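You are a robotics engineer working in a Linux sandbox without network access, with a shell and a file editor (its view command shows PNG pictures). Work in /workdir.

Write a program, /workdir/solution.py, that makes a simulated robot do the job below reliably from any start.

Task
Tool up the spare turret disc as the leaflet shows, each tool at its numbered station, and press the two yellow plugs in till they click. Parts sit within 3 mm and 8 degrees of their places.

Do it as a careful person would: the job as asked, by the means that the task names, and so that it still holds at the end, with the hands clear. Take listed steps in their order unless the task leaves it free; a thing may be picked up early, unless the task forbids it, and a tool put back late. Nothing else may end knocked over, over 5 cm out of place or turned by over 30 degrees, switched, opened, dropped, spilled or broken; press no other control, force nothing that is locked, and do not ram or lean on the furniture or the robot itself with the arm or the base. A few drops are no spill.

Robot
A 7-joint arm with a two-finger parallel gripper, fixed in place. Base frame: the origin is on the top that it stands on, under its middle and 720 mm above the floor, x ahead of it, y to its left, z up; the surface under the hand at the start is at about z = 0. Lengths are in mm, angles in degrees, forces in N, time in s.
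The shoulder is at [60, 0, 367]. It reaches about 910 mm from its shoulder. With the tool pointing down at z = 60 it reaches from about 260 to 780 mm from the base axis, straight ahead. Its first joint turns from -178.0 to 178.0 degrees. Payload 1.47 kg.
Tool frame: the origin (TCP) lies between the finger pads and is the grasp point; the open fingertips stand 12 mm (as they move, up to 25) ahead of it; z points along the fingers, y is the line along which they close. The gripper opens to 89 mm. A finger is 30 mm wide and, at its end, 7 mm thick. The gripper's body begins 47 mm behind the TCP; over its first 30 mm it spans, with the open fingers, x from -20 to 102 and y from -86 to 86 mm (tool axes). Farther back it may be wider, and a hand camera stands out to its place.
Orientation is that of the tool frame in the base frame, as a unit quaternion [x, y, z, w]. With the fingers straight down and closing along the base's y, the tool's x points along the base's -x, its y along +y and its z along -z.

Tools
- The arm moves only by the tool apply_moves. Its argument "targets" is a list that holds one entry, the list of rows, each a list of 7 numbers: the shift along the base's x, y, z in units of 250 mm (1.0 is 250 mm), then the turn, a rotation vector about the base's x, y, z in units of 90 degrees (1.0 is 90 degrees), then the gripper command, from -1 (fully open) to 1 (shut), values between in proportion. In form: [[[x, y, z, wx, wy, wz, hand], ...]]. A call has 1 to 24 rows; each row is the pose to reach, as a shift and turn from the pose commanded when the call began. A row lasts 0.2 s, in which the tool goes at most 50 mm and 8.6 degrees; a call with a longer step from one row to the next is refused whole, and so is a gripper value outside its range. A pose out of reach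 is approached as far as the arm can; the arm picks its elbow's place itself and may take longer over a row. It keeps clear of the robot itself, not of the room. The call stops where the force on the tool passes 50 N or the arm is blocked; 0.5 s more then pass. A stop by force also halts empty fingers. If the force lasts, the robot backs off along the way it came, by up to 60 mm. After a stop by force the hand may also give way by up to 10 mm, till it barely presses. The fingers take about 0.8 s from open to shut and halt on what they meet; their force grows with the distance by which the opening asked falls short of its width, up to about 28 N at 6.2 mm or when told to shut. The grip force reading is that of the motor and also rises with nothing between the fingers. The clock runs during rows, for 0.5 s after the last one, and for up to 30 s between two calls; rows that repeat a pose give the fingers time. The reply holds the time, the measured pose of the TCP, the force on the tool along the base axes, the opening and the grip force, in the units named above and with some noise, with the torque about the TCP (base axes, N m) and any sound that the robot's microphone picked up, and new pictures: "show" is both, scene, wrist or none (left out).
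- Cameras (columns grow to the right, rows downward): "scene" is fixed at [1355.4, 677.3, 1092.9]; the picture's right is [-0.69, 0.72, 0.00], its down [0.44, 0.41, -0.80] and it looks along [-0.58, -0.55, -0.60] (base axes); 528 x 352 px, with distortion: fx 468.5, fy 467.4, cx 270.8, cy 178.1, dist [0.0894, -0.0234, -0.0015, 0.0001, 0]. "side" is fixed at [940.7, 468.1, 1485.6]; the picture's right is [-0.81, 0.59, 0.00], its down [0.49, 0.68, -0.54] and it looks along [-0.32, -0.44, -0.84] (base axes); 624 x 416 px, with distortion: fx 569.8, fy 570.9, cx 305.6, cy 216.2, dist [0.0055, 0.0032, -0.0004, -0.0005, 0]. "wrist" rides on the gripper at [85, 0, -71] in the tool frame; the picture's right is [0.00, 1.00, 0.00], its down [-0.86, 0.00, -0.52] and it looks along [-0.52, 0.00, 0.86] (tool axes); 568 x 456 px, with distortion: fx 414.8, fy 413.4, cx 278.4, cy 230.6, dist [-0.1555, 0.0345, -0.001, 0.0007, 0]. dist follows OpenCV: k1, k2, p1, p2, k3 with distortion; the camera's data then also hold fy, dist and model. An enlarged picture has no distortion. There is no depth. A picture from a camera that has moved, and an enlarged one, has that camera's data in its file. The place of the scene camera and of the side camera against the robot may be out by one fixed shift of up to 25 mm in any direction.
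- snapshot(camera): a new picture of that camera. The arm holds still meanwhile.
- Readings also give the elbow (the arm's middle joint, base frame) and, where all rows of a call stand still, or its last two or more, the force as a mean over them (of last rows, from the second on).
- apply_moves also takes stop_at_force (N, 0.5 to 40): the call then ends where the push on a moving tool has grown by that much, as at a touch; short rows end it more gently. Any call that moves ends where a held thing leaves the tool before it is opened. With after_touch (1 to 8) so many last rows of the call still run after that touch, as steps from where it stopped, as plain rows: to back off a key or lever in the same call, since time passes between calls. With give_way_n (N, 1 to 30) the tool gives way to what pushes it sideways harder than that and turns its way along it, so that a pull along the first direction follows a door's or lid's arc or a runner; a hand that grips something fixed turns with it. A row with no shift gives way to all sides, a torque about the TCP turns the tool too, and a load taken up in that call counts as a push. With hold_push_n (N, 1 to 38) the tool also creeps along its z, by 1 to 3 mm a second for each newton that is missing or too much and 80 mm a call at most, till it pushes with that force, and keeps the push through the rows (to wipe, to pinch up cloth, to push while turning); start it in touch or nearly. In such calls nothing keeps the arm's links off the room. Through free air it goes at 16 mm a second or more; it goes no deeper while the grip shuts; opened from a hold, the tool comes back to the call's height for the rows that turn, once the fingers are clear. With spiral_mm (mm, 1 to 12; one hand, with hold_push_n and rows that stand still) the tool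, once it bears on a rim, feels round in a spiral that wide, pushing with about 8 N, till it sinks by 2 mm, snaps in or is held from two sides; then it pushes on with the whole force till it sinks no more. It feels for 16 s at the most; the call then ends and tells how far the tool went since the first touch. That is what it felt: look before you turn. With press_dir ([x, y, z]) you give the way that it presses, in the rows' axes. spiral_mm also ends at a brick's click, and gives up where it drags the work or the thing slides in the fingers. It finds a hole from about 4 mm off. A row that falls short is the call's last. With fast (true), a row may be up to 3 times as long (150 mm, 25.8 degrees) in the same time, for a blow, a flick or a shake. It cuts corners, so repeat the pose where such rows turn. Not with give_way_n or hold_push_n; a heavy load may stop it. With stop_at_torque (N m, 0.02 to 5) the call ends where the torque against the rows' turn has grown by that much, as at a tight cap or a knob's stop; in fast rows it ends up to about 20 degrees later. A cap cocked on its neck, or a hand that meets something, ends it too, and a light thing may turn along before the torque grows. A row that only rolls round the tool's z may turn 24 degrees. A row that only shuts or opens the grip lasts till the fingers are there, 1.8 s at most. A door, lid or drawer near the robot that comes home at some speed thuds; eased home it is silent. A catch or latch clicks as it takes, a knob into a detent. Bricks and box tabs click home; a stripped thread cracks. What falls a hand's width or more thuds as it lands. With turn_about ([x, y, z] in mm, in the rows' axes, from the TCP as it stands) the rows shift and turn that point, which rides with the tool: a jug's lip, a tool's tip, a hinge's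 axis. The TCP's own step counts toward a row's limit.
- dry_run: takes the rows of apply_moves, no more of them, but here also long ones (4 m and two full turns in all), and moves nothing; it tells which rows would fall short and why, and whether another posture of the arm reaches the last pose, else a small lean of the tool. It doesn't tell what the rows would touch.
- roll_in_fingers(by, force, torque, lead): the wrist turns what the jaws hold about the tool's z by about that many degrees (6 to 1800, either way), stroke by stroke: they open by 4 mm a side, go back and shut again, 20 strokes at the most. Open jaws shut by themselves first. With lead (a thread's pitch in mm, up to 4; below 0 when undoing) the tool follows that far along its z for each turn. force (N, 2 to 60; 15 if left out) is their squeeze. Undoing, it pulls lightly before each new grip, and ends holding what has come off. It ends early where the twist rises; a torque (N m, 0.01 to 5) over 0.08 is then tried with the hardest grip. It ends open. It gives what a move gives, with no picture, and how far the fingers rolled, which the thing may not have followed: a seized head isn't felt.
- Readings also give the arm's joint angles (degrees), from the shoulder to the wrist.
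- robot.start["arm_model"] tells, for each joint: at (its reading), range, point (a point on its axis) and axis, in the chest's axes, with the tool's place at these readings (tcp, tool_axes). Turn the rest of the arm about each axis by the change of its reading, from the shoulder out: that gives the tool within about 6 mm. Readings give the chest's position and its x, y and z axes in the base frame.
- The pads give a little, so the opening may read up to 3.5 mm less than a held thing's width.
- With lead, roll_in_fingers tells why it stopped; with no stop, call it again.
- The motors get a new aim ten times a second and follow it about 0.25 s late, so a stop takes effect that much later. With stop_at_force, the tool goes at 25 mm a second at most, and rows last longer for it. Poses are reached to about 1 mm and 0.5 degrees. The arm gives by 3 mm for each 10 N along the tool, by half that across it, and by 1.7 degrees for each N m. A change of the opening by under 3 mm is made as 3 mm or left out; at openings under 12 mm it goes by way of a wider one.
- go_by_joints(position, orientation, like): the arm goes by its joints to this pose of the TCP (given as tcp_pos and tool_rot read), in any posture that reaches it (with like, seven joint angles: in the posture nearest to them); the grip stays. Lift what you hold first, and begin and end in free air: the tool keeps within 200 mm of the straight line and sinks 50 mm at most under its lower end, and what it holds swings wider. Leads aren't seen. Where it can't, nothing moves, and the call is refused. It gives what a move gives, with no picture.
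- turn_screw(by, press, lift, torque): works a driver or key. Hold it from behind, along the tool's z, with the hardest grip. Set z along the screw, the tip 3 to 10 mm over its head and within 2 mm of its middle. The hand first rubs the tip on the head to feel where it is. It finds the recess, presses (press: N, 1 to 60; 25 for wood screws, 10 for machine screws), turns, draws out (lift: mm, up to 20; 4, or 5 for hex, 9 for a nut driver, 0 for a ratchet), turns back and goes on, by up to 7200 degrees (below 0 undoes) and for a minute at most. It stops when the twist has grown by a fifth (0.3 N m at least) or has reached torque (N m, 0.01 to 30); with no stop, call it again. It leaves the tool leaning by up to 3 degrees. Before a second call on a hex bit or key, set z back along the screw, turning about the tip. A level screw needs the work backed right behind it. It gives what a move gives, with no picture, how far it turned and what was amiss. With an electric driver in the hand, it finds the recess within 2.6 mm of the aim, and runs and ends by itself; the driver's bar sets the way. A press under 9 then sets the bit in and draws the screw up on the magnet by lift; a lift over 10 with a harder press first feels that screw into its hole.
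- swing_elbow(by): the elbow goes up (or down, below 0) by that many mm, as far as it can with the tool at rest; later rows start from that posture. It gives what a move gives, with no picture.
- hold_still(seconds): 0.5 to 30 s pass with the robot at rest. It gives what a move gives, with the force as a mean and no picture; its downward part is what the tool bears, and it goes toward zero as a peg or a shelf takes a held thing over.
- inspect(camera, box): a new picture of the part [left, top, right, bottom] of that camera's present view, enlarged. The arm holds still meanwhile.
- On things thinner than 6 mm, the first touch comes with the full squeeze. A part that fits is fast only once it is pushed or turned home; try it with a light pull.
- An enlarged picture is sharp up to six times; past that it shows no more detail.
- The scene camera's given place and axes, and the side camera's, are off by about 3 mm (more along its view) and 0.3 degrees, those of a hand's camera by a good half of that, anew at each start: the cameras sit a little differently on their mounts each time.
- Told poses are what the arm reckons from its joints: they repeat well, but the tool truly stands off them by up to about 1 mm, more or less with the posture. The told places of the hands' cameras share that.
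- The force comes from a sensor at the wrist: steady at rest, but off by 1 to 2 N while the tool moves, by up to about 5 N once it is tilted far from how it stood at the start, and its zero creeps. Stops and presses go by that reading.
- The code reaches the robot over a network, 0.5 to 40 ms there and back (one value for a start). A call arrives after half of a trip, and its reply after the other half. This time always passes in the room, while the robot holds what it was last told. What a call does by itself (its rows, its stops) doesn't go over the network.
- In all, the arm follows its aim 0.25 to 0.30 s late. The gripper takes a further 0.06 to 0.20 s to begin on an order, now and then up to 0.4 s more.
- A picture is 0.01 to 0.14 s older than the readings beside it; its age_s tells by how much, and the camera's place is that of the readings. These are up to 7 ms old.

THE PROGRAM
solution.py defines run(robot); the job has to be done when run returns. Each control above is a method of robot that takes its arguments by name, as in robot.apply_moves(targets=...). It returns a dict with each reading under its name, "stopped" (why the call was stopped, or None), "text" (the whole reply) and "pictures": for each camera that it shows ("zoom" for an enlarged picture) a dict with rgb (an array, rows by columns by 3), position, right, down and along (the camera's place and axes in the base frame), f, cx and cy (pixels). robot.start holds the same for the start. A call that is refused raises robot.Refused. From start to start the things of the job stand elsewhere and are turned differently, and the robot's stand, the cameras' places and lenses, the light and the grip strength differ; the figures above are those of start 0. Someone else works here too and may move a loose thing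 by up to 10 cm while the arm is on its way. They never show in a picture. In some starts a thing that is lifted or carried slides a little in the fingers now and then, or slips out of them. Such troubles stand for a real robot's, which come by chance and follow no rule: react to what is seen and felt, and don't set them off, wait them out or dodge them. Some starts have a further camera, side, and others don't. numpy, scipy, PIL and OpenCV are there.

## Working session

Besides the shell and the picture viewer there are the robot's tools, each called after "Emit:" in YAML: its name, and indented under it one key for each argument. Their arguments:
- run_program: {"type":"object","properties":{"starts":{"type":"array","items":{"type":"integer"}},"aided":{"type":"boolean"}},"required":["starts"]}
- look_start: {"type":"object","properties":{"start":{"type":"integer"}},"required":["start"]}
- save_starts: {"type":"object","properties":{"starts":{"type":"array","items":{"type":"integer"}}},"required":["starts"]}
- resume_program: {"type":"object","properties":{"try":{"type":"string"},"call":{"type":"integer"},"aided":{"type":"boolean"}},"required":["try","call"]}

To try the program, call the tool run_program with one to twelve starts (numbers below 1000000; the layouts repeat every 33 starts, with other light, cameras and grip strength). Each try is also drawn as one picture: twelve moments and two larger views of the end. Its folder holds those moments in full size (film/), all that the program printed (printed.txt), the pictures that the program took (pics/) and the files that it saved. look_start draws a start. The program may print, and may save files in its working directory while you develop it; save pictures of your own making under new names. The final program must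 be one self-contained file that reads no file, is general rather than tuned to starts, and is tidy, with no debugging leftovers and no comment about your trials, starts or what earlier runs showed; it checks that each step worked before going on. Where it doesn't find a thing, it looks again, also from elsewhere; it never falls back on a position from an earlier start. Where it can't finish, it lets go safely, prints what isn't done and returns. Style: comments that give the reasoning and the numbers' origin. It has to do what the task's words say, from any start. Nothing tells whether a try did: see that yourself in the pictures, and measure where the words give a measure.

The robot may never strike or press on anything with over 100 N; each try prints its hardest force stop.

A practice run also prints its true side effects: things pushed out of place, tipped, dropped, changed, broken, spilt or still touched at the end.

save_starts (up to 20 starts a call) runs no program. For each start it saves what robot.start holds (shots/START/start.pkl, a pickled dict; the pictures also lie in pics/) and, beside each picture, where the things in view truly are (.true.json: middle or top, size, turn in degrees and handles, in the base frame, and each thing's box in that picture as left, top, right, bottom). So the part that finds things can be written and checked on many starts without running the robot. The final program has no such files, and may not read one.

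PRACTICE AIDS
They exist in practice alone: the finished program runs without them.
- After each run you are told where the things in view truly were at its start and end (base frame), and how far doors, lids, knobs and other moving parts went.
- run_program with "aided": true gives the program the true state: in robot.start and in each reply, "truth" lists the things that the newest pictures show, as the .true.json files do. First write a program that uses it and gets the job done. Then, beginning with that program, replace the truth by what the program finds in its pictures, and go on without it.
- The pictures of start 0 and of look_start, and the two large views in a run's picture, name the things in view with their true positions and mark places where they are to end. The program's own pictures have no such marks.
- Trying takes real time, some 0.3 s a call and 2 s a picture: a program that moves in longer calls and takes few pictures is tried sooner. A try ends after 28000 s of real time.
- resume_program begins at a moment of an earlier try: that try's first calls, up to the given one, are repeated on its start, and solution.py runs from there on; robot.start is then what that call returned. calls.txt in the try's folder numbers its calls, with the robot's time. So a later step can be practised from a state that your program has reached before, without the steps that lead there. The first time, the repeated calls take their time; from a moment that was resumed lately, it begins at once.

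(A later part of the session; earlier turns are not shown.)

```bash
cd /workdir && cat src/60_job.py
```

```text
# ------------------------------------------------------------------- the job

@dataclass(frozen=True)
class Seat:
    """A part's place: the height of its foot when home, and that of the mouth of the hole that it goes in."""
    kind: Kind
    station: int
    foot: float
    mouth: float
    socket: "Seat" = None  # the seat of the part that has that hole; None for the disc itself

    @property
    def depth(self):
        return self.mouth - self.foot

    def __str__(self):
        return f"{self.kind.name} at station {self.station}"


def leaflet_steps():
    """The seats in the leaflet's order; the tool list tells which tool goes where."""
    tools = {5: COUNTERSINK, 1: SPOT_DRILL, 7: TAP, 3: TWIST_DRILL}  # the short ones first
    plugs = [Seat(PLUG, k, 36, DISC_TOP) for k in (4, 8)]
    squares = [Seat(SQUARE, k, 20, DISC_TOP) for k in (2, 6)]
    rounds = [Seat(ROUND, k, 20, DISC_TOP) for k in tools]
    sleeves = [Seat(SLEEVE, holder.station, 58, 84, holder) for holder in rounds]
    return plugs + squares + rounds + sleeves + [Seat(tools[s.station], s.station, 56, 96, s) for s in sleeves]


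SEATS = leaflet_steps()


class Job:
    def __init__(self, robot):
        self.arm, self.scene = Arm(robot), Scene()
        self.random = np.random.default_rng(0)
        self.surveys = 0
        self.setbacks = []  # where parts were when an attempt on them failed
        self.pressed = set()  # the seats whose plugs have clicked

    def space(self, but=None):
        """The hand keeps above any part that may have been overlooked (87 mm at the most).  When all
        are accounted for, a part is carried as low as it can be, for it has less far to fall."""
        held = self.arm.held
        known = Counter(body.shape for body in self.scene.bodies() + [held] * bool(held))
        overlooked = any(known[kind] < kind.count for kind in KINDS)
        return Space(self.arm.kinematics, self.scene.bodies(but), 30 if held and not overlooked else 95)

    def go(self, tool, joints=None):
        self.arm.travel(tool, self.arm.kinematics.solve(tool[None], joints)[0][0], self.space())

    # Looking

    def survey(self):
        """Pictures of the whole bench from two arcs high above it, from other places each time."""
        shift = wrap(self.surveys * 137.5) / 12
        self.surveys += 1
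        self.arm.opening = OPEN
        inner = [(way, 400, 600, 15) for way in (-135, -90, -45, 0, 45)]
        outer = [(way, 600, 560, 28) for way in range(50, -131, -30)]
        pictures = []
        for way, radius, height, pitch in inner[1:] + outer + inner[:1]:
            R = hand_rot(way + shift, pitch)
            eye = self.arm.kinematics.shoulder * [1, 1, 0] + turn(Z, way + shift) @ (radius, 0, height)
            self.go(pose(eye - R @ CAMERA_MOUNT[:3, 3], R))
            pictures.append(self.arm.look())
        return pictures

    def study_disc(self, height):
        """Pictures of the disc from three sides."""
        self.arm.opening = OPEN
        above, pictures = self.scene.disc.pose[:3, 3] + height * Z, []
        for side in (-120, 0, 120):
            self.go(pose(above, hand_rot(heading(above - self.arm.kinematics.shoulder) + side)))
            pictures.append(self.arm.look())
        return pictures

    def get_bearings(self):
        """Finds the fixtures, the disc's numbers, the camera's true seat and the parts."""
        scene, pictures = self.scene, []
        self.arm.rise(100)
        for _ in range(3):
            pictures += self.survey()
            if scene.find_fixtures(pictures):
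                break
        if not scene.disc:
            raise Trouble("the turret disc was not found")
        close = self.study_disc(250)
        disc = seat_camera(pictures[::2] + close, scene.disc, lambda: scene.windows(close, scene.disc))
        note("disc z", disc.pose[2, 3]) #dev
        scene.disc, lead = read_numbers(Body(DISC, raised(disc.pose, -disc.pose[2, 3])), close)
        note("disc", scene.disc.pose[:3, 3], heading(scene.disc.pose[:3, 0]), lead, self.arm.camera.seat[:3, 3]) #dev
        if lead < 0.1:  # a clear reading leads by about 0.3
            scene.disc, _ = read_numbers(scene.disc, self.study_disc(200))
        scene.refit_fixtures(pictures + close)
        scene.find_parts(pictures + close, scene.cells(4))
        keep(self, "survey", pictures + close, scene.disc.middle) #dev
        report(self, "survey") #dev

    def look_closely(self, about, reach=100):
        self.arm.opening = OPEN
        pictures = []
        for tool, joints in self.space().viewpoints(about, self.arm.joints, self.random):
            self.go(tool, joints)
            pictures.append(self.arm.look())
        keep(self, "close", pictures, about) #dev
        if pictures:
            self.scene.revise(pictures, cells_over(about - reach, about + reach, 4))
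        self.claim_seats()
        report(self, "close", about, 60) #dev

    def search(self, kind):
        """Looks over the whole bench afresh, and then closely at the grey things, on which steel hardly shows."""
        scene, pictures = self.scene, self.survey()
        keep(self, "search", pictures, self.scene.disc.middle) #dev
        scene.revise(pictures, scene.cells(4))
        report(self, "search") #dev
        for fixture in scene.firm():
            if fixture.shape in (TOOL_RACK, HOLDER_RACK, DISC) and not self.candidates(kind):
                self.look_closely(fixture.middle + 30 * Z, fixture.shape.radius)

    def setbacks_at(self, part):
        return sum(norm((spot - part.middle)[:2]) < 40 for spot in self.setbacks)

    @lru_cache(64)
    def is_urgent(self, part):
        """Whether a part has fallen on the disc, or stands so near it that the holders to come would fence it in."""
        def cost_among(more):
            site = Site(Space(self.arm.kinematics, self.scene.firm() + more, 0), part)
            return best_transfer(site, site, np.zeros).cost

        away = norm((part.middle - self.scene.disc.middle)[:2])
        holders = [self.home(seat) for seat in SEATS if seat.kind in (SQUARE, ROUND) and self.is_due(seat)]
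        if away < 125 or away > 230 or not holders:
            return away < 125
        later = cost_among(holders)
        return later > 6 and later > cost_among([]) + 2

    def candidates(self, kind):
        """The loose parts of a kind, and any other that has to be moved while it can."""
        return [part for part in self.scene.loose
                if (part.shape is kind or self.is_urgent(part)) and self.setbacks_at(part) < 5]

    def find(self, kind):
        """The candidate to take next, just seen from close by; None if there is none."""
        def awkwardness(part):
            crowd = sum(norm(other.middle - part.middle) < 80 for other in self.scene.loose)
            doubt = 10 * max(0.5 - part.agreement, 0)
            return 3 * self.setbacks_at(part) + (part.pose[2, 2] < 0.9) + crowd + doubt - 7 * self.is_urgent(part)

        for _ in range(6):
            if not self.candidates(kind):
                break
            about = min(self.candidates(kind), key=awkwardness).middle
            self.look_closely(about)
            near = [part for part in self.candidates(kind) if norm(part.middle - about) < 40]
            if near:
                return min(near, key=awkwardness)
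        return None

    # Keeping track of the seats

    def home(self, seat):
        """The seat's part as it is to be: square holders with the tip outward."""
        T = self.scene.disc.pose @ pose(on_disc(seat.station), turn(Z, 45 * (seat.station - 1)))
        if seat.socket:
            T[:2, 3] = self.scene.seated[seat.socket].pose[:2, 3]
        T[2, 3] = seat.foot
        return Body(seat.kind, T)

    def is_due(self, seat):
        return seat not in self.scene.seated and (not seat.socket or seat.socket in self.scene.seated)

    def claim_seats(self):
        """Counts as seated the loose parts that are seen to be home, within the task's 3 mm and 8 degrees.

        Heights are seen least well, and get 4.5 mm: a part that is so far in its hole slides home by itself.
        """
        for seat in SEATS:
            if self.is_due(seat) and (seat.kind is not PLUG or seat in self.pressed):
                home = self.home(seat)
                for part in [body for body in self.scene.loose if body.shape is seat.kind]:
                    axes, off = [2] if seat.kind.turned else [0, 2], part.middle - home.middle
                    askew = angle_between(part.pose.T[axes, :3], home.pose.T[axes, :3]).max()
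                    if norm(off[:2]) < 2.8 and abs(off[2]) < 4.5 and askew < 6:
                        self.scene.loose.remove(part)
                        self.scene.seated[seat] = home
                        note("claimed", seat) #dev
                        break

    def doubt(self, seat):
        """Takes a seat's part and those in it for loose, till a close look has shown where they are."""
        about = self.scene.seated[seat].middle
        for other in SEATS[SEATS.index(seat):]:
            if other.station == seat.station and other in self.scene.seated:
                self.scene.loose.append(self.scene.seated.pop(other))
        self.look_closely(about)

    def check_seats(self):
        """Looks at the whole disc once more, for a part may have been disturbed since it was seated."""
        pictures = self.study_disc(290)
        keep(self, "final", pictures, self.scene.disc.middle) #dev
        for seat in SEATS:
            part = self.scene.seated.get(seat)
            if part:
                agreement, _ = agreement_of(part, self.scene.windows(pictures, part))
                note("final", seat, agreement, truth_near(part.pose)) #dev
                if agreement < 0.15:
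                    self.doubt(seat)

    # Planning

    def seat_site(self, seat, space):
        """A part is let go only when 10 mm of it are in the hole.  The hand goes 2.5 mm deeper, to feel the bottom."""
        return Site(space, self.home(seat), seat.depth - 10, headroom=4.5)

    def whim(self, part):
        return lambda count: 0.3 * self.setbacks_at(part) * self.random.random(count)

    def table_sites(self, kind, space):
        """For each of a few free spots: the sites of a part standing there, or lying there in several ways."""
        upright, *others = kind.rests
        yaws = turn(Z, np.arange(0, 360, 45))
        rots = [*yaws[:1 if kind.turned else None] @ upright]
        rots += [yaw @ rest for rest in others if abs(rest[2, 2]) < 0.6 for yaw in yaws]
        for spot in space.free_spots(self.scene.table, self.scene.disc.middle):
            yield [Site(space, on_table(kind, spot, rot)) for rot in rots]

    def plan(self, part, seat=None):
        """A transfer of the part to its seat or, failing that, to a spot where it can be taken better; and which it is.

        Without a seat, the part is only to be put out of the way.
        """
        space, whim = self.space(but=part), self.whim(part)
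        start, end = Site(space, part), seat and self.seat_site(seat, space)
        best = direct = best_transfer(start, end, whim) if seat else Transfer(np.inf)
        least = direct.cost
        note("direct", direct.cost) #dev
        for sites in self.table_sites(part.shape, space):
            if least < (7 if best is direct else 10):
                break
            for between in sites:
                first = best_transfer(start, between, whim, min(least - 2, 9))
                cost = first.cost + (min(best_transfer(between, end, whim).cost, 12) if seat and first.hold else 2)
                if cost < least:
                    best, least = first, cost
            note("by way of the table", best.cost, least) #dev
        return best, best is direct

    # Handling

    def pick(self, part, transfer):
        arm, reach, name = self.arm, transfer.start, part.shape.name
        grasp = inverse(reach.part.pose) @ reach.tool
        note("grasp", transfer.hold.width, grasp[:3, 3], "lean", angle_between(reach.tool[:3, 2], -Z), angle_between(transfer.end.tool[:3, 2], -Z), "gap", reach.gap, transfer.end.gap, "short", transfer.end.short, reach.joints, transfer.end.joints) #dev
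        arm.opening = reach.gap
        self.go(raised(reach.tool, 80), reach.joints)
        # A last look, for the part may have been moved meanwhile.
        picture = arm.look()
        keep(self, "hover", [picture], part.middle) #dev
        windows, seen = self.scene.windows([picture], part), reach.part
        if windows:
            seen, matched, _ = fit_edges(seen, windows, (1.5, 1.5, 0, 0, 0, 2), (6, 4, 3, 2))
            agreement, area = agreement_of(seen, windows)
            note("hover", seen.middle - part.middle, matched, agreement, area, truth_near(pose(part.middle))) #dev
            if area > 100 and agreement < 0.4 * part.agreement and matched < 0.25 and not self.setbacks_at(part):
                raise Trouble(f"the {name} is no longer where it was")
        tool = seen.pose @ grasp
        arm.follow(raised(tool, 65), stop_at_force=7)
        narrow = reach.gap < transfer.hold.width + 17
        arm.follow(tool, pace=SLOW if narrow else BRISK, stop_at_force=7)
        if not arm.is_at(tool):
            raise Trouble(f"the hand met something on its way down to the {name}")
        off = place(inverse(arm.tool), tool[:3, 3]) * [1, 0, 1]
        arm.set_gap(0)
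        note("gap", arm.gap, off) #dev
        if not -4 < arm.gap - transfer.hold.width < 2:  # the pads give a little
            arm.set_gap(reach.gap)
            raise Trouble(f"the fingers did not get hold of the {name}")
        self.scene.loose.remove(part)
        arm.held = Body(part.shape, pose(off) @ inverse(grasp))
        arm.rise(35)

    def see_held(self, picture, may_have_slid=True):
        """Finds how the part really sits in the fingers.

        One picture hardly shows a shift along its line of sight.  So the fit is free only in what the
        part's weight can do to it: a slide downward, and a swing between the pads.
        """
        arm, tool = self.arm, picture.hand.pose
        kind, expected = arm.held.shape, tool @ arm.held.pose
        middle, axis = place(expected, kind.middle), tool[:3, 1]
        windows = windows_on([picture], self.scene.bodies(), middle - 15 * Z, kind.radius + 35)
        pinch = place(tool, (finger_tip(arm.gap) - 12) * Z)
        slide = np.concatenate([unit(axis * axis[2] - Z), np.zeros(3)])
        swung = np.concatenate([np.radians(np.cross(axis, middle - pinch)), axis])
        play = np.kron(np.eye(2), tool[:3, :3])[:, :4] * (0.8, 0.4, 0.8, 0.3)  # along the tool's axes, and about its x
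        slack = np.column_stack([play, 1.5 * slide, 2 * swung])
        fits = []
        downs = np.arange(0, arm.grip_left(), 4) if may_have_slid else [0]
        small, large = (0, -6, 6, -13, 13, -22, 22, -33, 33), (-45, 45, -60, 60, -75, 75)
        for down, angle in [*grid(downs, small), *grid([0], large)]:
            guess = Body(kind, nudged(pose(down * slide[:3]) @ expected, pinch, np.append(np.zeros(3), angle * axis)))
            part, matched, matches = fit_edges(guess, windows, slack, (7, 5, 3, 2))
            # Among so many guesses one will match a little better by chance, so it takes a clear lead.
            # A slide and a swing that together leave the foot where it was in the picture prove nothing.
            unseen = down > 4 and norm(picture.pixels(part.pose[:3, 3]) - picture.pixels(expected[:3, 3])) < 5
            handicap = 1.27 + (down + abs(angle)) / 250 + unseen if fits else 1
            fits.append(((matches + 15) * (1 + agreement_of(part, windows)[0]) / handicap, part))
            if len(fits) == 1: first = (matched, agreement_of(part, windows)) #dev
            if len(fits) == 1 and matched > 0.8:
                break
        _, part = max(fits, key=lambda fit: fit[0])
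        note("held", first, "choice", np.argmax([f[0] for f in fits]), max(f[0] for f in fits) / fits[0][0], "moved", part.middle - middle, rotation_vector((part.pose @ inverse(expected))[:3, :3]) @ axis, "ERR", truth_error(part)) #dev
        arm.held = Body(kind, inverse(tool) @ part.pose)
        return part

    def see_hole(self, seat, picture, part):
        """The middle of the seat's hole, as this picture shows it."""
        scene, mouth = self.scene, self.home(seat).pose[:3, 3]
        socket = scene.seated[seat.socket] if seat.socket else scene.disc
        windows = windows_on([picture], [*scene.bodies(but=socket), part], socket.middle, socket.shape.radius + 20)
        if windows:
            fitted, _, _ = fit_edges(socket, windows, (0.8, 0.8, 0, 0, 0, 0.2), (5, 4, 3, 2))
            note("hole", place(fitted.pose @ inverse(socket.pose), mouth) - mouth, agreement_of(fitted, windows)) #dev
            mouth = place(fitted.pose @ inverse(socket.pose), mouth)
        return mouth[:2]

    def lower(self, seat, till):
        """Lowers the held part till its foot is at that height, and tells whether it met something on the way.

        A part that sticks is wiggled for as long as that helps: so a chamfer leads it in, and a square holder's
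        pin finds its hole.  A plug fits too closely for that and takes the robot's spiral, which stops
        only at the bottom and could run the fingers into the disc if they held anything else.
        """
        arm = self.arm
        arm.sink(arm.foot() - till, 8)
        note("left", arm.foot() - seat.foot, truth_near(self.home(seat).pose)) #dev
        touched = stuck = bool(arm.stopped)
        if seat.kind is PLUG:
            if touched and abs(arm.foot() - seat.mouth) < 4:
                arm.push(4, spiral_mm=4)
                note("left after spiral", arm.foot() - seat.foot) #dev
            return touched
        for angle in (3, 6):
            for _ in range(2):
                if not (stuck and arm.foot() > till + 4.5 and arm.wiggle(angle)):
                    break
                arm.sink(arm.foot() - till, 8)
                note("left after wiggle", arm.foot() - seat.foot) #dev
                stuck = arm.stopped
        return touched

    def insert(self, seat, transfer):
        """Puts the held part into its hole and tells whether it was felt to go right home."""
        arm, reach = self.arm, transfer.end
        goal, site = reach.part.pose.copy(), self.seat_site(seat, self.space())
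        self.go(raised(goal, seat.depth + 25 + arm.sag()) @ inverse(arm.held.pose), reach.joints)
        on_rim = jammed = False
        for aside in (0, 0, 1.5, -1.5):  # the pictures are least sure along the camera's view
            for above in (10, 5):
                picture = arm.look()
                keep(self, "held", [picture], goal[:3, 3]) #dev
                hole = self.see_hole(seat, picture, self.see_held(picture, not on_rim))
                goal[:2, 3] = hole + aside * unit(np.cross(arm.tool[:3, 1], Z))[:2]
                # The part may sit otherwise than planned, and the hand have to stop elsewhere.
                tool = goal @ inverse(arm.held.pose)
                short = site.shortfall(tool[None], transfer.hold.width, transfer.hold.width + 10, 1, False)[0]
                if short > site.may_drop + 4:
                    raise Trouble(f"the {seat.kind.name} has turned too far in the fingers")
                arm.follow(raised(tool, seat.depth + above), stop_at_force=8)
            note("aim", (arm.tool @ arm.held.pose - goal)[:2, 3], "short", short, arm.stopped or "") #dev
            touched = self.lower(seat, seat.foot + short - 2.5)
            left = arm.foot() - seat.foot
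            # A plug stops 5 mm short till it is pressed, a square holder 8 mm till its pin goes in.
            in_hole = left < 9 or arm.is_in_hole()
            # One that stops short in its hole a second time has more likely slid in the fingers, and is home.
            if in_hole and (left < short + 7 or jammed):
                return abs(left) < 3 and short < 2.5
            on_rim, jammed = touched and not in_hole, in_hole
            if on_rim and left > seat.depth + 3:  # it hangs lower than it seemed to
                arm.held = Body(seat.kind, inverse(arm.tool) @ raised(arm.tool @ arm.held.pose, seat.depth - 1 - left))
            arm.rise(seat.depth + 10 if in_hole else 20)
        raise Trouble(f"the {seat.kind.name} did not go into its hole")

    def press(self, plug):
        """Presses a plug that stands in its hole, and tells whether it is home.

        Shut fingertips on its flat top right it if it is cocked, as long as the hand gives way sideways.
        """
        arm, site = self.arm, Site(self.space(but=plug), plug)
        top = plug.pose[2, 3] + PLUG.length + finger_tip(0)
        tools = pose((*plug.middle[:2], top), hand_rot(np.arange(0, 360, 15)))
        joints, cost = site.space.postures(tools)
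        cost += abs(joints - arm.joints).max(1) / 100 + 10 * site.shortfall(tools, 0, 0, 5, False)
        if cost.min() > 10:
            return False
        arm.opening, clicks = 0, arm.clicks
        self.go(raised(tools[cost.argmin()], 20), joints[cost.argmin()])
        arm.sink(24, 4)
        for force in (22, 28, 28) if arm.stopped else ():  # push fits take up to 24 N
            arm.push(force, give_way_n=2)
            note("pressed", arm.tool[2, 3] - top, arm.clicks - clicks) #dev
            if arm.clicks > clicks or arm.tool[2, 3] < top + 1.5:
                break
        # It stands 5 mm proud till it clicks.
        home = abs(arm.tool[2, 3] - top) < (3.5 if arm.clicks > clicks else 2)
        arm.rise(50)
        arm.set_gap(40)
        return home

    def seat_part(self, seat, transfer):
        self.pressed.discard(seat)
        felt_home = self.insert(seat, transfer)
        self.let_go(transfer.end.gap)
        part = self.home(seat)
        self.scene.loose.append(part)
        if seat.kind is PLUG:
            felt_home = self.press(part)
            self.pressed |= {seat} if felt_home else set()
        self.scene.seated[seat] = self.scene.loose.pop()
        picture = self.arm.look()
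        keep(self, "after", [picture], part.middle) #dev
        agreement, _ = agreement_of(part, self.scene.windows([picture], part))
        note("after", felt_home, agreement, _, truth_near(part.pose)) #dev
        if not felt_home or agreement < 0.25:
            self.doubt(seat)

    def let_go(self, gap):
        self.arm.held = None
        self.arm.set_gap(gap)
        self.arm.follow(raised(self.arm.tool, 75), pace=0.5)

    def set_down(self, reach):
        arm = self.arm
        self.go(raised(reach.part.pose, 40 + arm.sag()) @ inverse(arm.held.pose), reach.joints)
        picture = arm.look()
        keep(self, "held", [picture], reach.part.middle) #dev
        self.see_held(picture)
        arm.follow(raised(reach.part.pose, 12) @ inverse(arm.held.pose), stop_at_force=8)
        arm.sink((arm.tool @ arm.held.pose - reach.part.pose)[2, 3] + 6, 4)
        self.scene.loose.append(Body(arm.held.shape, arm.tool @ arm.held.pose))
        self.let_go(reach.gap)

    def put_aside(self):
        """Sets the held part down on a free spot as it hangs, turned with the arm's first joint."""
        arm = self.arm
        spot = next(self.space().free_spots(self.scene.table, self.scene.disc.middle))
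        shoulder, T = arm.kinematics.shoulder, arm.tool @ arm.held.pose
        swept = turn(Z, heading(spot - shoulder) - heading(T[:3, 3] - shoulder))
        part = on_table(arm.held.shape, spot, swept @ T[:3, :3])
        self.set_down(Reach(part, None, None, min(arm.gap + 18, OPEN), 0))

    def move_away(self, part):
        """Sets a loose part down on a free spot, and tells whether the hand could get at it."""
        transfer, _ = self.plan(part)
        if transfer.hold:
            self.pick(part, transfer)
            self.set_down(transfer.end)
        return bool(transfer.hold)

    def shove(self, part):
        """Pushes a part away from what hems it in, and tells whether there was a way to."""
        arm, way = self.arm, best_shove(self.space(but=part), part, self.scene.table, self.whim(part))
        note("shove", way and way[2]) #dev
        if way:
            tool, joints, shift = way
            arm.opening = 0
            self.go(raised(tool, 80), joints)
            arm.sink(80, 6)
            if arm.is_at(tool):
                arm.follow(pose(shift) @ tool, stop_at_force=8)  # the heaviest part weighs 5 N
            pushed = (arm.tool - tool)[:3, 3] * [1, 1, 0]
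            arm.follow(pose(-0.05 * pushed) @ arm.tool)
            arm.rise(80)
            self.setbacks.append(part.middle)
            self.look_closely(part.middle + 0.7 * pushed)
        return bool(way)

    def make_way(self, part):
        """Frees a part that the hand can't get at: from other parts if they are the trouble, else by a push."""
        alone = Site(Space(self.arm.kinematics, self.scene.firm(), 0), part)
        others = [other for other in self.scene.loose if other is not part and norm(other.middle - part.middle) < 100]
        others.sort(key=lambda other: norm(other.middle - part.middle))
        hemmed_in = best_transfer(alone, alone, self.whim(part)).hold
        if not (hemmed_in and any(map(self.move_away, others)) or self.shove(part)):
            raise Trouble(f"the hand can't get at the {part.shape.name}")

    # The whole

    def attempt(self, seat, part):
        """One grasp toward getting this part into this seat or, if it is of another kind, out of the way."""
        transfer, direct = self.plan(part, seat if part.shape is seat.kind else None)
        others = Relief([other for other in self.scene.loose if other is not part], 2)
        if not transfer.hold:
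            self.make_way(part)
        elif not direct:
            self.pick(part, transfer)
            self.set_down(transfer.end)
        elif others.room(place(self.home(seat).pose, seat.kind.shell)) > 0:
            self.pick(part, transfer)
            self.seat_part(seat, transfer)
        else:
            raise Trouble("another part lies in the way")

    def recover(self, trouble):
        """Gets the hand free and empty, and looks for a part that has fallen."""
        for _ in range(3):
            try:
                self.arm.rise(50)
                if self.arm.held:
                    self.put_aside()
                if trouble.fell_at is not None:
                    self.look_closely(trouble.fell_at * [1, 1, 0] + 30 * Z)
                return
            except Trouble as further:
                note("FURTHER TROUBLE", further) #dev
                trouble = further if further.fell_at is not None else trouble

    def fill(self, seat):
        searches = 0
        for _ in range(12):
            if not self.is_due(seat):
                return
            note("====", seat) #dev
            part = None
            try:
                part = self.find(seat.kind)
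                if not self.is_due(seat) or not part and searches == 2:
                    return
                if part:
                    self.attempt(seat, part)
                else:
                    searches += 1
                    self.search(seat.kind)
            except Trouble as trouble:
                print(f"{seat}: {trouble}")
                note("TROUBLE", trouble) #dev
                self.setbacks += [part.middle] if part else []
                self.recover(trouble)

    def work(self):
        self.get_bearings()
        for _ in range(2):
            for seat in SEATS:
                self.fill(seat)
            self.check_seats()
            if len(self.scene.seated) == len(SEATS):
                break


def run(robot):
    job = Job(robot)
    try:
        job.work()
    except Trouble as trouble:
        print(f"Stopped: {trouble}")
        job.recover(trouble)
    missing = [str(seat) for seat in SEATS if seat not in job.scene.seated]
    print("Not done: " + ", ".join(missing) if missing else "The disc is tooled up.")
```

```bash
cd /workdir && cat src/35_scene.py && cat src/50_plan.py
```

```text
# ----------------------------------------------------------------- the scene

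def find_table(pictures):
    """The table as the rectangle round the largest stretch of wood at z = 0."""
    cells = cells_over((-1200, -1200), (1200, 1200), 10)
    votes = np.zeros(cells.shape[:2])
    for picture in pictures:
        window = Window(picture, [Body(MOUNT, np.eye(4))])
        index, shows = window.look_up(place(inverse(picture.pose), np.dstack([cells, 0 * votes])))
        wooden = likelihoods(window.colours())[PAINT["wood"]] > 3
        votes += shows * np.where(wooden[index], 1, -0.4)
    wood = cv2.morphologyEx((votes > 0).astype(np.uint8), cv2.MORPH_OPEN, np.ones((4, 4)))
    count, labels, stats, _ = cv2.connectedComponentsWithStats(wood)
    if count < 2:
        return None
    top = np.isin(labels, 1 + np.flatnonzero(stats[1:, cv2.CC_STAT_AREA] > 0.15 * stats[1:, cv2.CC_STAT_AREA].max()))
    (x, y), (length, width), angle = cv2.minAreaRect(cells[top].astype(np.float32))
    length, width = length / 2 - 30, width / 2 - 30  # short of the edges, where the floor shows
    slab = block((-length, length), (-width, width), (-30, 0), "wood")
    return Body(Shape([slab]), pose((x, y, 0), turn(Z, angle)))


def find_fixture(shape, plan, cells, pictures, bodies):
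    """A large thing that stands flat on the table, sought round the broadest patches of its paint in a plan.

    Returns it, or None, and the share of its edges that match.
    """
    unexplained = np.maximum(plan, 0) * (Relief(bodies, 12).under(cells) < 1)
    x, y, yaw = grid(range(-90, 91, 30), range(-90, 91, 30), range(0, 360, 15)).T
    shifts = pose(np.column_stack([x, y, 0 * x]), turn(Z, yaw)) @ pose(-shape.middle)
    found = [(0, None, 0)]
    for spot in peaks(cv2.GaussianBlur(unexplained, (0, 0), 5), cells, 0.15)[:3]:
        about = np.array([*spot, shape.middle[2]])
        for _ in range(3):  # a patch may be broadest at one end, so the search moves on with what it finds
            windows, seeds = windows_on(pictures, bodies, about, shape.radius + 90), pose(about) @ shifts
            seeds = seeds[np.argsort(-evidence(shape, seeds, windows, 3)[0])[:10]]
            T, total, agreement = climb(shape, seeds, windows, (12, 12, 0, 0, 0, 6))
            if agreement < 0.2:
                break
            body, matched, _ = fit_edges(Body(shape, T), windows, (8, 8, 0, 0, 0, 4), (14, 10, 8, 6, 4, 3, 2))
            found.append((total * matched, body, matched))
            if norm(body.middle - about) < 40:
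                break
            about = body.middle
    return max(found, key=lambda f: f[0])[1:]


def read_numbers(disc, pictures):
    """The disc turned so that its x axis points to station 1, and the lead of that reading over the next.

    The printed numbers are compared with drawn ones.  All stand upright for someone at station 1.
    """
    size, scale = 48, 0.5
    drawn = np.zeros((8, size, size), np.uint8)
    for k, digit in enumerate(drawn):
        cv2.putText(digit, str(k + 1), (10, 39), cv2.FONT_HERSHEY_SIMPLEX, 1.45, 255, 4)
    drawn = cv2.GaussianBlur(np.hstack(drawn).astype(np.float32), (0, 0), 2)
    patch = np.dstack([*(np.mgrid[:size, :size] - size / 2) * scale, np.zeros((size, size))])
    spots = np.hstack([patch + on_disc(k, NUMBER_RADIUS) for k in range(1, 9)])
    turns = [disc.pose @ pose(rot=turn(Z, 45 * k)) for k in range(8)]
    agreement = []
    for T in turns:
        views = [picture.colours_at(place(T, spots))[..., 0] for picture in pictures]
        agreement.append(np.corrcoef(drawn.ravel(), -np.median(views, axis=0).ravel())[0, 1])
    return Body(DISC, turns[np.argmax(agreement)]), np.diff(np.sort(agreement))[-1]


def holes_of(bodies):
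    """The middle of each deep hole's mouth."""
    return [place(body.pose, mark.at) for body in bodies for mark in body.shape.marks if mark.depth > 20]


def resting_poses(kind, spot, holes):
    """Groups of poses in which a part may lie round a spot: one for each way to rest, one for holes."""
    groups = []
    for rest in kind.rests:
        plain = kind.turned and abs(rest[2, 2]) > 0.99
        shifts = np.linspace(-10, 10, 7 if plain else 3)
        x, y, yaw = grid(shifts, shifts, [0] if plain else range(0, 360, 18)).T
        groups.append(pose(np.column_stack([x + spot[0], y + spot[1], 0 * x]), turn(Z, yaw) @ rest) @ pose(-kind.heart))
    return groups + [pose(mouth, turn(Z, np.arange(0, 360, 360 if kind.turned else 10))) for mouth in holes]


def leaning_poses(kind, spot):
    """Poses of every slant round a spot, for a part that has fallen against something."""
    slants = turn(Z, heading(DIRECTIONS)) @ turn(Y, angle_between(DIRECTIONS, Z))
    x, y, roll = (grid((-9, 0, 9), (-9, 0, 9), [0]) if kind.turned else grid([0], [0], range(0, 360, 30))).T
    poses = pose(np.column_stack([x + spot[0], y + spot[1], 0 * x]), slants[:, None] @ turn(Z, roll))
    return poses.reshape(-1, 4, 4) @ pose(-kind.heart)


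def can_stay(part, others):
    """Whether a part is inside nothing and has its weight over the places where it touches, give or take 5 mm."""
    points = place(part.pose, part.shape.shell)
    gaps = np.min([other.shape.distance(place(inverse(other.pose), points)) for other in others], axis=0)
    if part.pose[2, 2] > 0.9:  # it may stand in a hole, so it only must not float
        return gaps.min() < 6
    gaps[(gaps < 0) & (Relief(others, -2).under(points) < points[:, 2])] = 0  # in a hole
    touching = points[gaps < max(gaps.min(), 0) + 4, :2] - place(part.pose, part.shape.heart)[:2]
    return -5 < gaps.min() < 6 and (touching @ ring(1, 0)[:, :2].T).max(0).min() > -5


def sharpened(body, windows):
    """The part fitted to the pictures' edges, and the share that match.  One nearly on end is taken to be quite so."""
    fitted, matched, _ = fit_edges(body, windows, (3, 3, 2, 4, 4, 5), (7, 5, 4, 3, 2))
    axis = fitted.pose[:3, 2]
    if abs(axis[2]) > np.cos(np.radians(3.5)):
        righting = np.concatenate([np.zeros(3), rotation_vector(swing(axis, Z * np.sign(axis[2])))])
        fitted = Body(body.shape, nudged(fitted.pose, fitted.middle, righting))
        fitted, matched, _ = fit_edges(fitted, windows, (2, 2, 1, 0, 0, 3), (3, 2, 2))
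    sunk = -place(fitted.pose, body.shape.corners)[:, 2].min()
    if sunk > 1.5:  # into the table: it has slid along the line of sight
        fitted = Body(body.shape, raised(fitted.pose, sunk))
        fitted, matched, _ = fit_edges(fitted, windows, (3, 3, 0, 0, 0, 3), (7, 5, 3, 2))
    return Body(body.shape, fitted.pose, body.agreement), matched


def shank_first(tool, windows):
    """A fallen drill or tap, turned end for end if need be: a shank looks the same all along, flutes do not."""
    def roughness(T):
        total = count = 0
        for window in windows:
            picture, axis = window.picture, T[:3, 2]
            aside = unit(np.cross(axis, picture.eye - T[:3, 3]))
            # A strip along the first third, short of the end face and of the outline.
            line = T[:3, 3] + np.outer(np.arange(8, 0.3 * tool.shape.length), axis)
            strip = line[:, None] + np.outer(np.arange(-4, 5), aside)
            shows = window.look_up(place(inverse(picture.pose), strip))[1]
            both, colours = shows[3:] & shows[:-3], picture.colours_at(strip)
            total, count = total + norm(colours[3:] - colours[:-3])[both].sum(), count + both.sum()
        return total / count if count > 40 else np.nan

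    other = Body(tool.shape, tool.pose @ pose(tool.shape.length * Z, turn(X, 180)), tool.agreement)
    note("rough", tool.shape.name, roughness(tool.pose), roughness(other.pose)) #dev
    return sharpened(other, windows)[0] if roughness(tool.pose) > 1.2 * roughness(other.pose) else tool


LOOK_ALIKES = {paint: paints for paints in (["brass", "yellow"], ["black", "steel"]) for paint in paints}


class Scene:
    """What is known of the bench: the fixtures, the loose parts, and the parts seated in the disc."""

    def __init__(self):
        self.fixtures, self.loose, self.seated = [Body(MOUNT, np.eye(4))], [], {}
        self.table = self.disc = None

    def firm(self):
        return [*self.fixtures, *[self.disc] * bool(self.disc), *self.seated.values()]

    def bodies(self, but=None):
        return [b for b in self.firm() + self.loose if b is not but]

    def unseated(self, paints):
        """The kinds of these paints of which some may be loose."""
        seated = [body.shape for body in self.seated.values()]
        return [kind for kind in KINDS if kind.paint in paints and seated.count(kind) < kind.count]

    def windows(self, pictures, body, most=5):
        """Windows on a body, in which everything else is drawn."""
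        return windows_on(pictures, self.bodies(but=body), body.middle, body.shape.radius + 20, most)

    def cells(self, step):
        corners = place(self.table.pose, self.table.shape.corners)
        return cells_over(corners.min(0) - 20, corners.max(0) + 20, step)

    def find_fixtures(self, pictures):
        """Looks for the table and the large things on it, and tells whether all were found."""
        self.fixtures, self.disc, self.table = self.fixtures[:1], None, find_table(pictures)
        if not self.table:
            return False
        self.fixtures.append(self.table)
        cells, wholes = self.cells(8), [Window(picture, self.fixtures) for picture in pictures]
        sought = [(DISC, "alu", 50), (HOLDER_RACK, "orange", 35), (TOOL_RACK, "slate", 35),
                  (LEAFLET, "paper", 110), (TOOL_LIST, "paper", 110)]
        sure = True
        for shape, paint, height in sought:
            plan = plan_view(wholes, cells, [height], [paint])[0, 0]
            body, matched = find_fixture(shape, plan, cells, pictures, self.bodies())
            note("fixture", paint, matched, body and body.pose[:2, 3], body and heading(body.pose[:3, 0])) #dev
            sure &= matched > 0.25  # a right fit matches about half of the edges
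            if shape is DISC:
                self.disc = body
            elif body:
                self.fixtures.append(body)
        return sure

    def refit_fixtures(self, pictures):
        for k, body in list(enumerate(self.fixtures))[2:]:
            self.fixtures[k] = fit_edges(body, self.windows(pictures, body), (3, 3, 0, 0, 0, 1))[0]

    def guesses(self, kinds, spot, windows, earlier):
        """The parts and poses that the colours at a spot speak for about equally, each with its evidence."""
        ground = Relief(self.firm(), -6)  # narrowed, so that a small error does not set a part on a hole's rim
        props = Relief(self.bodies())

        def settle(kind, poses):
            outside = np.vstack([kind.corners[::3], kind.skin[0][::4]])
            return raised(poses, -ground.room(place(poses, outside)))

        def best_of(kind, poses, count):
            poses = settle(kind, poses)
            return poses[np.argsort(-merit(*evidence(kind, poses, windows, 3)))[:count]]

        def climbed(kind, seeds):
            T, total, agreement = climb(kind, seeds, windows, (3, 3, 0, 4, 4, 9), partial(settle, kind), kind.oddness)
            return total, Body(kind, T, agreement)

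        def leading(found):
            return [(total, body) for total, body in found if total > max(0.8 * max(t for t, _ in found), 120)]

        found, holes = [], [mouth for mouth in holes_of(self.firm()) if norm(mouth[:2] - spot[:2]) < 25]
        for kind in kinds:
            seeds = [best_of(kind, group, 2) for group in resting_poses(kind, spot, holes)]
            seeds = np.vstack(seeds + ([earlier.pose[None]] if earlier and earlier.shape is kind else []))
            upright = seeds[:, 2, 2] > 0.9
            found += [climbed(kind, seeds[~upright]), climbed(kind, seeds[upright])]
            if holes:  # it may be stuck part of the way in, which is rare
                seeds = raised(found[-1][1].pose, (8, 16, 26, 38))
                T, total, agreement = climb(kind, seeds, windows, (3, 3, 4, 4, 4, 9))
                found.append((0.85 * total, Body(kind, T, agreement)))
            if np.ptp(props.under(cells_over(spot - kind.radius, spot + kind.radius, 4))) > 5:
                found.append(climbed(kind, best_of(kind, leaning_poses(kind, spot), 6)))
        found = leading(found)
        return leading(found + [climbed(body.shape, best_of(body.shape, body.pose @ body.shape.twins, 5))
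                                for _, body in found if body.pose[2, 2] < 0.9 or not body.shape.turned])

    def identify(self, kinds, spot, windows, earlier=None):
        """The part that best explains what is at a spot, by colours and edges; None if nothing does."""
        best, least, guesses = None, 0, self.guesses(kinds, spot, windows, earlier)
        if earlier:
            agreement, area = agreement_of(earlier, windows)
            guesses.append((agreement * area, Body(earlier.shape, earlier.pose, agreement)))
        for total, body in guesses:
            # Shadows and dark sides can pass for a lying part, hardly for an upright one.
            enough = 0.06 if body.pose[2, 2] > 0.98 else 0.2
            views = sum(evidence(body.shape, body.pose[None], [window])[0][0] > 15 for window in windows)
            # Print is no part, and the boards' pale margins and ledges are no steel.
            on_board = Relief(self.fixtures[2:], 25 * (body.shape.paint == "steel")).under(body.middle) > 60
            if body.agreement > 1.4 * enough and (views > 1 or earlier) and not on_board:
                body, matched = sharpened(body, windows)
                body.note = total, body.agreement, matched #dev
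                sure = matched > max(0.3, enough / body.agreement) and can_stay(body, self.bodies())
                if sure and total * (0.6 + matched) > least:
                    best, least = body, total * (0.6 + matched)
        if best and best.shape in (SPOT_DRILL, TAP, TWIST_DRILL) and best.pose[2, 2] < 0.9:
            return shank_first(best, windows)
        return best

    def find_parts(self, pictures, cells):
        """Adds the parts that these pictures show on a grid of places and that are not yet known.

        Plain paints come first; steel mirrors what is round it, so it is sought in what is left.
        """
        def likely(windows, cells):
            layers = plan_view(windows, cells, (10, 30, 50, 72), paints).max(0)
            return np.max([cv2.GaussianBlur(layer, (0, 0), 1.0) for layer in layers], axis=0)

        for paints, rivals in ((["brass", "yellow"], []), (["black"], ["steel"]), (["steel"], [])):
            if not self.unseated(paints):
                continue
            wholes = (Window(picture, self.bodies(), cells=300) for picture in pictures)
            for spot in peaks(likely(wholes, cells), cells, 0.15)[:16]:
                windows = windows_on(pictures, self.bodies(), np.array([*spot, 40]), 95)
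                if windows and likely(windows, cells_over(spot - 8, spot + 9, 4)).max() > 0.15:
< truncated lines 268-277 >
...eated(LOOK_ALIKES[earlier.shape.paint]), earlier.middle, windows, earlier)
                self.loose += [body] * bool(body)
        self.find_parts(pictures, cells)


# ------------------------------------------------------------------ planning

# Choices are ranked by a cost: 1 is about what leaning the hand by 60 degrees is worth.

EASY_REACH = 450  # from the first joint's axis, about the middle of the arm's range


def is_on(table, points):
    return table.shape.distance(place(inverse(table.pose), points * [1, 1, 0] - Z)) < 0


def on_table(kind, spot, rot):
    """A part so turned, with its middle over a spot and its lowest point on the table."""
    T = pose(spot, rot) @ pose(-kind.middle)
    return Body(kind, raised(T, -place(T, kind.corners)[:, 2].min()))


class Space:
    """The free room over the bench, with these bodies on it.  Nothing moves sideways below `floor`."""

    def __init__(self, kinematics, bodies, floor):
        self.kinematics, self.floor = kinematics, floor
        self.relief = lru_cache(lambda margin: Relief(bodies, margin))

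    def lift_for_arm(self, joints):
        """How much too low the forearm is, taken as 110 mm thick."""
        return 55 - self.relief(55).room(self.kinematics.forearm(joints))

    def lift_to_cross(self, tools, joints, cloud):
        """How much too low these poses are for moving sideways."""
        points = place(tools, cloud)
        return np.max([25 - self.relief(14).room(points), self.floor - points[..., 2].min(1),
                       self.lift_for_arm(joints) + 20], axis=0)

    def postures(self, tools, guess=None):
        """The postures for these poses and their costs, which rise toward the limits and are infinite beyond."""
        joints, reached = self.kinematics.solve(tools, guess)
        spare = np.minimum(joints - self.kinematics.low, self.kinematics.high - joints)
        cost = 0.4 * np.exp(-spare / 15).sum(1) + 0.3 * ((joints[:, [2, 4, 6]] / [60, 90, 160]) ** 2).sum(1)
        return joints, np.where(reached & (self.lift_for_arm(joints) < 0), cost, np.inf)

    def viewpoints(self, about, joints, random):
        """Two poses and postures from which the camera has a close and open view of a place, from two sides."""
        yaw, pitch, distance = grid(np.arange(0, 360, 20) + 20 * random.random(), range(-15, 61, 15), (235, 290, 370)).T
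        cameras = hand_rot(yaw, pitch) @ CAMERA_MOUNT[:3, :3]
        backs = -cameras[:, :, 2]
        tools = pose(about + backs * distance[:, None], cameras) @ inverse(CAMERA_MOUNT)
        postures, cost = self.postures(tools)
        cost[self.lift_to_cross(tools, postures, hand_shape(OPEN).shell[::3]) > 0] = np.inf
        sights = about + ring(15, 0, n=6)[:, None] + backs[:, None, None] * np.arange(50, 235, 12)[:, None]
        cost += 4 * (self.relief(3).room(sights) < 0).mean(1) + distance / 70 + abs(angle_between(backs, Z) - 32) / 25
        for _ in range(2):
            k = np.argmin(cost + abs(postures - joints).max(1) / 100)
            if np.isfinite(cost[k]):
                joints = postures[k]
                yield tools[k], joints
                cost += np.maximum(42 - angle_between(backs, backs[k]), 0) / 8

    def free_spots(self, table, near):
        """A few places on the table, well apart, with room all round and in easy reach."""
        spots = cells_over((-700, -700), (700, 700), 20).reshape(-1, 2)
        spots = np.column_stack([spots, np.zeros(len(spots))])
        spots = spots[is_on(table, spots + ring(90, 0, n=8)[:, None]).all(0)]
        crowding = sum((self.relief(14).under(spots[:, None] + ring(r, 0)) > 1).mean(1) * weight
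                       for r, weight in ((15, 1000), (40, 1000), (65, 10), (90, 3), (130, 1)))
        cost = crowding + abs(norm((spots - self.kinematics.shoulder)[:, :2]) - EASY_REACH) / 150
        cost += norm(spots - near) / 500
        for _ in range(3):
            spot = spots[cost.argmin()]
            yield spot
            cost[norm(spots - spot) < 120] += 100


@lru_cache(None)
def grasps_on(kind, hold):
    """Poses of the tool in the part's frame that take it by this hold, and the cost of each.

    A good grasp has its contact spread wide, near the pads' middle and near the part's centre of weight,
    and does not show the part to the camera end on, for it would then hide both its foot and its hole.
    """
    frame = pose(hold.points.mean(0), swing(Y, hold.axis))
    contacts, outside = place(inverse(frame), hold.points), place(inverse(frame), kind.shell)
    proud = thinned(outside[abs(outside[:, 1]) > hold.width / 2 + 0.6] * [1, 0, 1], 2)
    weight = place(inverse(frame), kind.skin[0].mean(0)) * [1, 0, 1]
    across, _, along = abs(contacts).max(0)
    tips = grid(*(np.arange(-n, n + 1) * step for n, step in ((7, 2 + across / 10), (0, 0), (11, 1.5 + along / 11))))
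    poses, costs = [], []
    for yaw, pitch in grid([0] if kind.turned and hold.axis is Y else [0, 180], np.arange(-180, 180, 7.5)):
        R = hand_rot(yaw, pitch)
        on_pad, beside = ((points - tips[:, None]) @ R for points in (contacts, proud))
        # The pads are 30 by 38 mm; their outer 1.5 mm are not counted on.
        touching = (abs(on_pad[..., 0]) < 13.5) & (abs(on_pad[..., 2] + 19) < 17.5)
        good = (touching.sum(1) >= 4) & ~((abs(beside[..., 0]) < 16.5) & (beside[..., 2] < 1.5)).any(1)
        share = touching[good] / touching[good].sum(1, keepdims=True)
        centre = share @ contacts
        spread = 1.5 + (share * norm(contacts - centre[:, None])).sum(1)
        x, _, z = ((centre - tips[good]) @ R).T
        costs.append((4 + 0.08 * norm(centre - weight)) / spread + (x / 20) ** 2 + ((z + 15) / 22) ** 2)
        poses.append(frame @ pose(tips[good] - finger_tip(hold.width) * R[:, 2], R))
    poses = np.concatenate(poses)
    off_axis = angle_between(unit(place(poses, CAMERA_MOUNT[:3, 3]) - kind.middle), Z)
    return poses, np.concatenate(costs) + 0.7 * np.exp(-(off_axis / 14) ** 2)


@dataclass
class Reach:
    """The hand at a part: its pose and posture, its opening when off the part, and how far it stops short."""
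    part: Body
    tool: np.ndarray
    joints: np.ndarray
    gap: float
    short: float


class Site:
    """A part where it is or is to be, and how well the hand can get at it there with each grasp.

    With `may_drop` the hand may let go that much above: the part is in its hole by then and slides home.
    """
    # Play between finger and part, room kept round other things, and the cost of making do with so little.
    FITS = [(9, 7, 0.0), (5, 3, 0.4), (2.5, 1, 1.5)]
    STEEPEST = 68

    def __init__(self, space, part, may_drop=0, headroom=1.5):
        self.space, self.part, self.may_drop, self.headroom = space, part, may_drop, headroom
        self.itself = Relief([part], 1)
        self.known = {}

    def frames(self, hold):
        """The part's pose, and those that a turned part can as well be thought to have."""
        rolls = np.zeros(1)
        if self.part.shape.turned and hold.axis is Y:
            up = self.part.pose[2, :3]
            rolls = np.arange(0, 360, 15) if abs(up[2]) > 0.97 else heading(up) + np.array([0, 180])
        return self.part.pose @ pose(rot=turn(Z, rolls))

    def lean_cost(self, tools):
        """The hand comes straight down, so the fingers have to close along a fairly level line."""
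        lean = angle_between(tools[..., :3, 2], -Z)
        return np.where((lean < self.STEEPEST) & (abs(tools[..., 2, 1]) < 0.55), (lean / 60) ** 2, np.inf)

    def least_costs(self, hold):
        """What each grasp costs here at the very least."""
        frames = self.frames(hold)
        tools = frames[::len(frames) // 4 or 1, None] @ grasps_on(self.part.shape, hold)[0]
        tips = place(tools, grid((-15, 15), [0], [finger_tip(hold.width)]))
        return np.where(tips[..., 2].min(-1) > 1, self.lean_cost(tools), np.inf).min(0)

    def shortfall(self, tools, width, gap, margin, mind_part=True):
        """How much higher each pose would have to be for the hand to keep its headroom over other things."""
        hand = hand_shape(round(gap))
        short = np.zeros(len(tools))
        for cloud in (hand.corners, hand.shell):
            left = np.flatnonzero(short <= self.may_drop)
            for some in in_lots(left, 50):
                points = place(tools[some], cloud)
                # The tips swing forward as they close.
                ahead = max(finger_tip(width) - finger_tip(gap), 0) * tools[some, None, :3, 2]
                short[some] = np.maximum(self.headroom - self.space.relief(margin).room(points + ahead), 0)
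                short[some[mind_part & (self.itself.room(points) < 0)]] = np.inf
        return short

    def rate(self, hold, numbers):
        """The cost here of each of these grasps, and the reach that goes with it."""
        new = [k for k in numbers if (hold, k) not in self.known]
        if new:
            frames = self.frames(hold)
            tools = (frames @ grasps_on(self.part.shape, hold)[0][new, None]).reshape(-1, 4, 4)
            lean = self.lean_cost(tools)
            fit, short, gap = np.full((3, len(tools)), np.inf)
            overhang = 26 * abs(tools[:, 2, 1]).min()  # of a slanting side over the pad that is to go under it
            for play, margin, cost in self.FITS:
                left = np.flatnonzero(np.isfinite(lean) & (fit > cost))
                opening = min(hold.width + 2 * (play + overhang), OPEN)
                above = self.shortfall(tools[left], hold.width, opening, margin)
                costs = np.where(above <= self.may_drop, cost + 0.1 * above, np.inf)
                better = costs < fit[left]
                fit[left[better]], short[left[better]], gap[left[better]] = costs[better], above[better], opening
            left, joints = np.flatnonzero(np.isfinite(fit)), np.zeros((len(tools), 7))
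            if len(left):
                joints[left], cost = self.space.postures(raised(tools[left], short[left]))
                _, cost_above = self.space.postures(raised(tools[left], 80), joints[left])
                fit[left] += lean[left] + np.maximum(cost, cost_above)
            for k, j in zip(new, fit.reshape(len(new), -1).argmin(1) + len(frames) * np.arange(len(new))):
                part = Body(self.part.shape, frames[j % len(frames)])
                self.known[hold, k] = fit[j], Reach(part, tools[j], joints[j], gap[j], short[j])
        return [self.known[hold, k] for k in numbers]


@dataclass
class Transfer:
    cost: float
    hold: Hold = None
    start: Reach = None
    end: Reach = None


def best_transfer(start, end, whim, most=9.0):
    """The cheapest way to take a part from one site to another in one grasp.

    Grasps are tried in the order of their least costs, till no better one can come.  `whim` adds
    to the costs, so that a second attempt need not repeat the first.
    """
    best = Transfer(most)
    for hold in start.part.shape.holds:
        own = grasps_on(start.part.shape, hold)[1]
        own = own + whim(len(own))
        least = own + start.least_costs(hold) + end.least_costs(hold) + 0.3
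        order = np.argsort(least)[:np.isfinite(least).sum()]
        while len(order) and least[order[0]] < best.cost:
            size = 24 if best.hold else 60
            numbers, order = order[:size], order[size:]
            starts = {k: rated for k, rated in zip(numbers, start.rate(hold, numbers)) if own[k] + rated[0] < best.cost}
            for (k, (there, taking)), (cost, leaving) in zip(starts.items(), end.rate(hold, list(starts))):
                if own[k] + there + cost < best.cost:
                    best = Transfer(own[k] + there + cost, hold, taking, leaving)
            if best.hold and len(order) and least[order[0]] > best.cost - 1.0:
                break
    return best if best.hold else Transfer(np.inf)


def pushers(space, part, way):
    """Poses in which the shut hand stands free behind a part, to push it toward that heading, the best first.

    The hand leans only to the side, for a slanting finger would wedge the part down.
    """
    along, hand, points = turn(Z, way) @ X, hand_shape(0).shell, place(part.pose, part.shape.shell)
    heart, across = place(part.pose, part.shape.heart), np.cross(Z, along)
    # The fingers are 30 mm thick either way.  They start 8 mm behind it and pass 3 mm over what it lies on.
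    behind = heart + (((points - heart) @ along).min() - 23) * along
    behind[2] = max(points[:, 2].min(), 0) + 3
    tools, costs, itself = [], [], Relief([part], 2)
    for lean, spin in grid((0, 20, -20, 35, -35, 50, -50), range(0, 360, 90)):
        R = turn(along, lean) @ hand_rot(way + spin)
        cloud = hand @ R.T
        tips = cloud[cloud[:, 2] < cloud[:, 2].min() + 7]
        for aside in (0, 6, -6, 12, -12):
            at = behind + (aside - tips.mean(0) @ across) * across - tips[:, 2].min() * Z
            if itself.room(cloud + at) > 0 and space.relief(1).room(cloud + at) > 0:
                tools.append(pose(at, R))
                costs.append((lean / 40) ** 2 + abs(aside) / 6)
    if not tools:
        return []
    joints, cost = space.postures(np.array(tools))
    cost += costs + space.postures(raised(np.array(tools), 80), joints)[1]
    return [(tools[k], joints[k]) for k in np.argsort(cost)[:np.isfinite(cost).sum()]]


def best_shove(space, part, table, whim):
    """How the shut fingers can push a part to where it lies freer: their first pose, its posture and their shift.

    None if there is no such way.
    """
    def crowding(clouds):
        """Low things are in the fingers' way, and high ones in that of the wider hand."""
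        return sum((space.relief(margin).under(clouds) > clouds[..., 2] + height).mean(-1)
                   for margin, height in ((7, 3), (14, 3), (25, 3), (55, 60)))

    points, heart = place(part.pose, part.shape.shell), place(part.pose, part.shape.heart)
    ways, lengths = grid(heading(part.pose[:3, 2]) + np.arange(0, 360, 15), (35, 60, 95, 140, 190)).T
    alongs = turn(Z, ways) @ X
    shifts = alongs * lengths[:, None]
    crowded, radii = crowding(points + shifts[:, None]), norm((heart + shifts - space.kinematics.shoulder)[:, :2])
    costs = 2 * crowded + lengths / 100 + whim(len(ways)) + abs(radii - EASY_REACH) / 300
    useful = (crowded <= 0.6 * crowding(points)) & is_on(table, heart + shifts + 50 * alongs)
    starts = lru_cache(partial(pushers, space, part))
    for k in sorted(np.flatnonzero(useful), key=costs.take):
        path = np.linspace(0, 1, 18)[:, None, None] * (shifts[k] + 8 * alongs[k])
        if space.relief(-4).room(points + path).min() < -4:
            continue
        for tool, joints in starts(ways[k]):
            if space.relief(1).room(place(tool, hand_shape(0).shell) + path).min() > 0:
                if np.isfinite(space.postures(pose(path[::4, 0]) @ tool, joints)[1]).all():
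                    return tool, joints, path[-1, 0]
    return None
```

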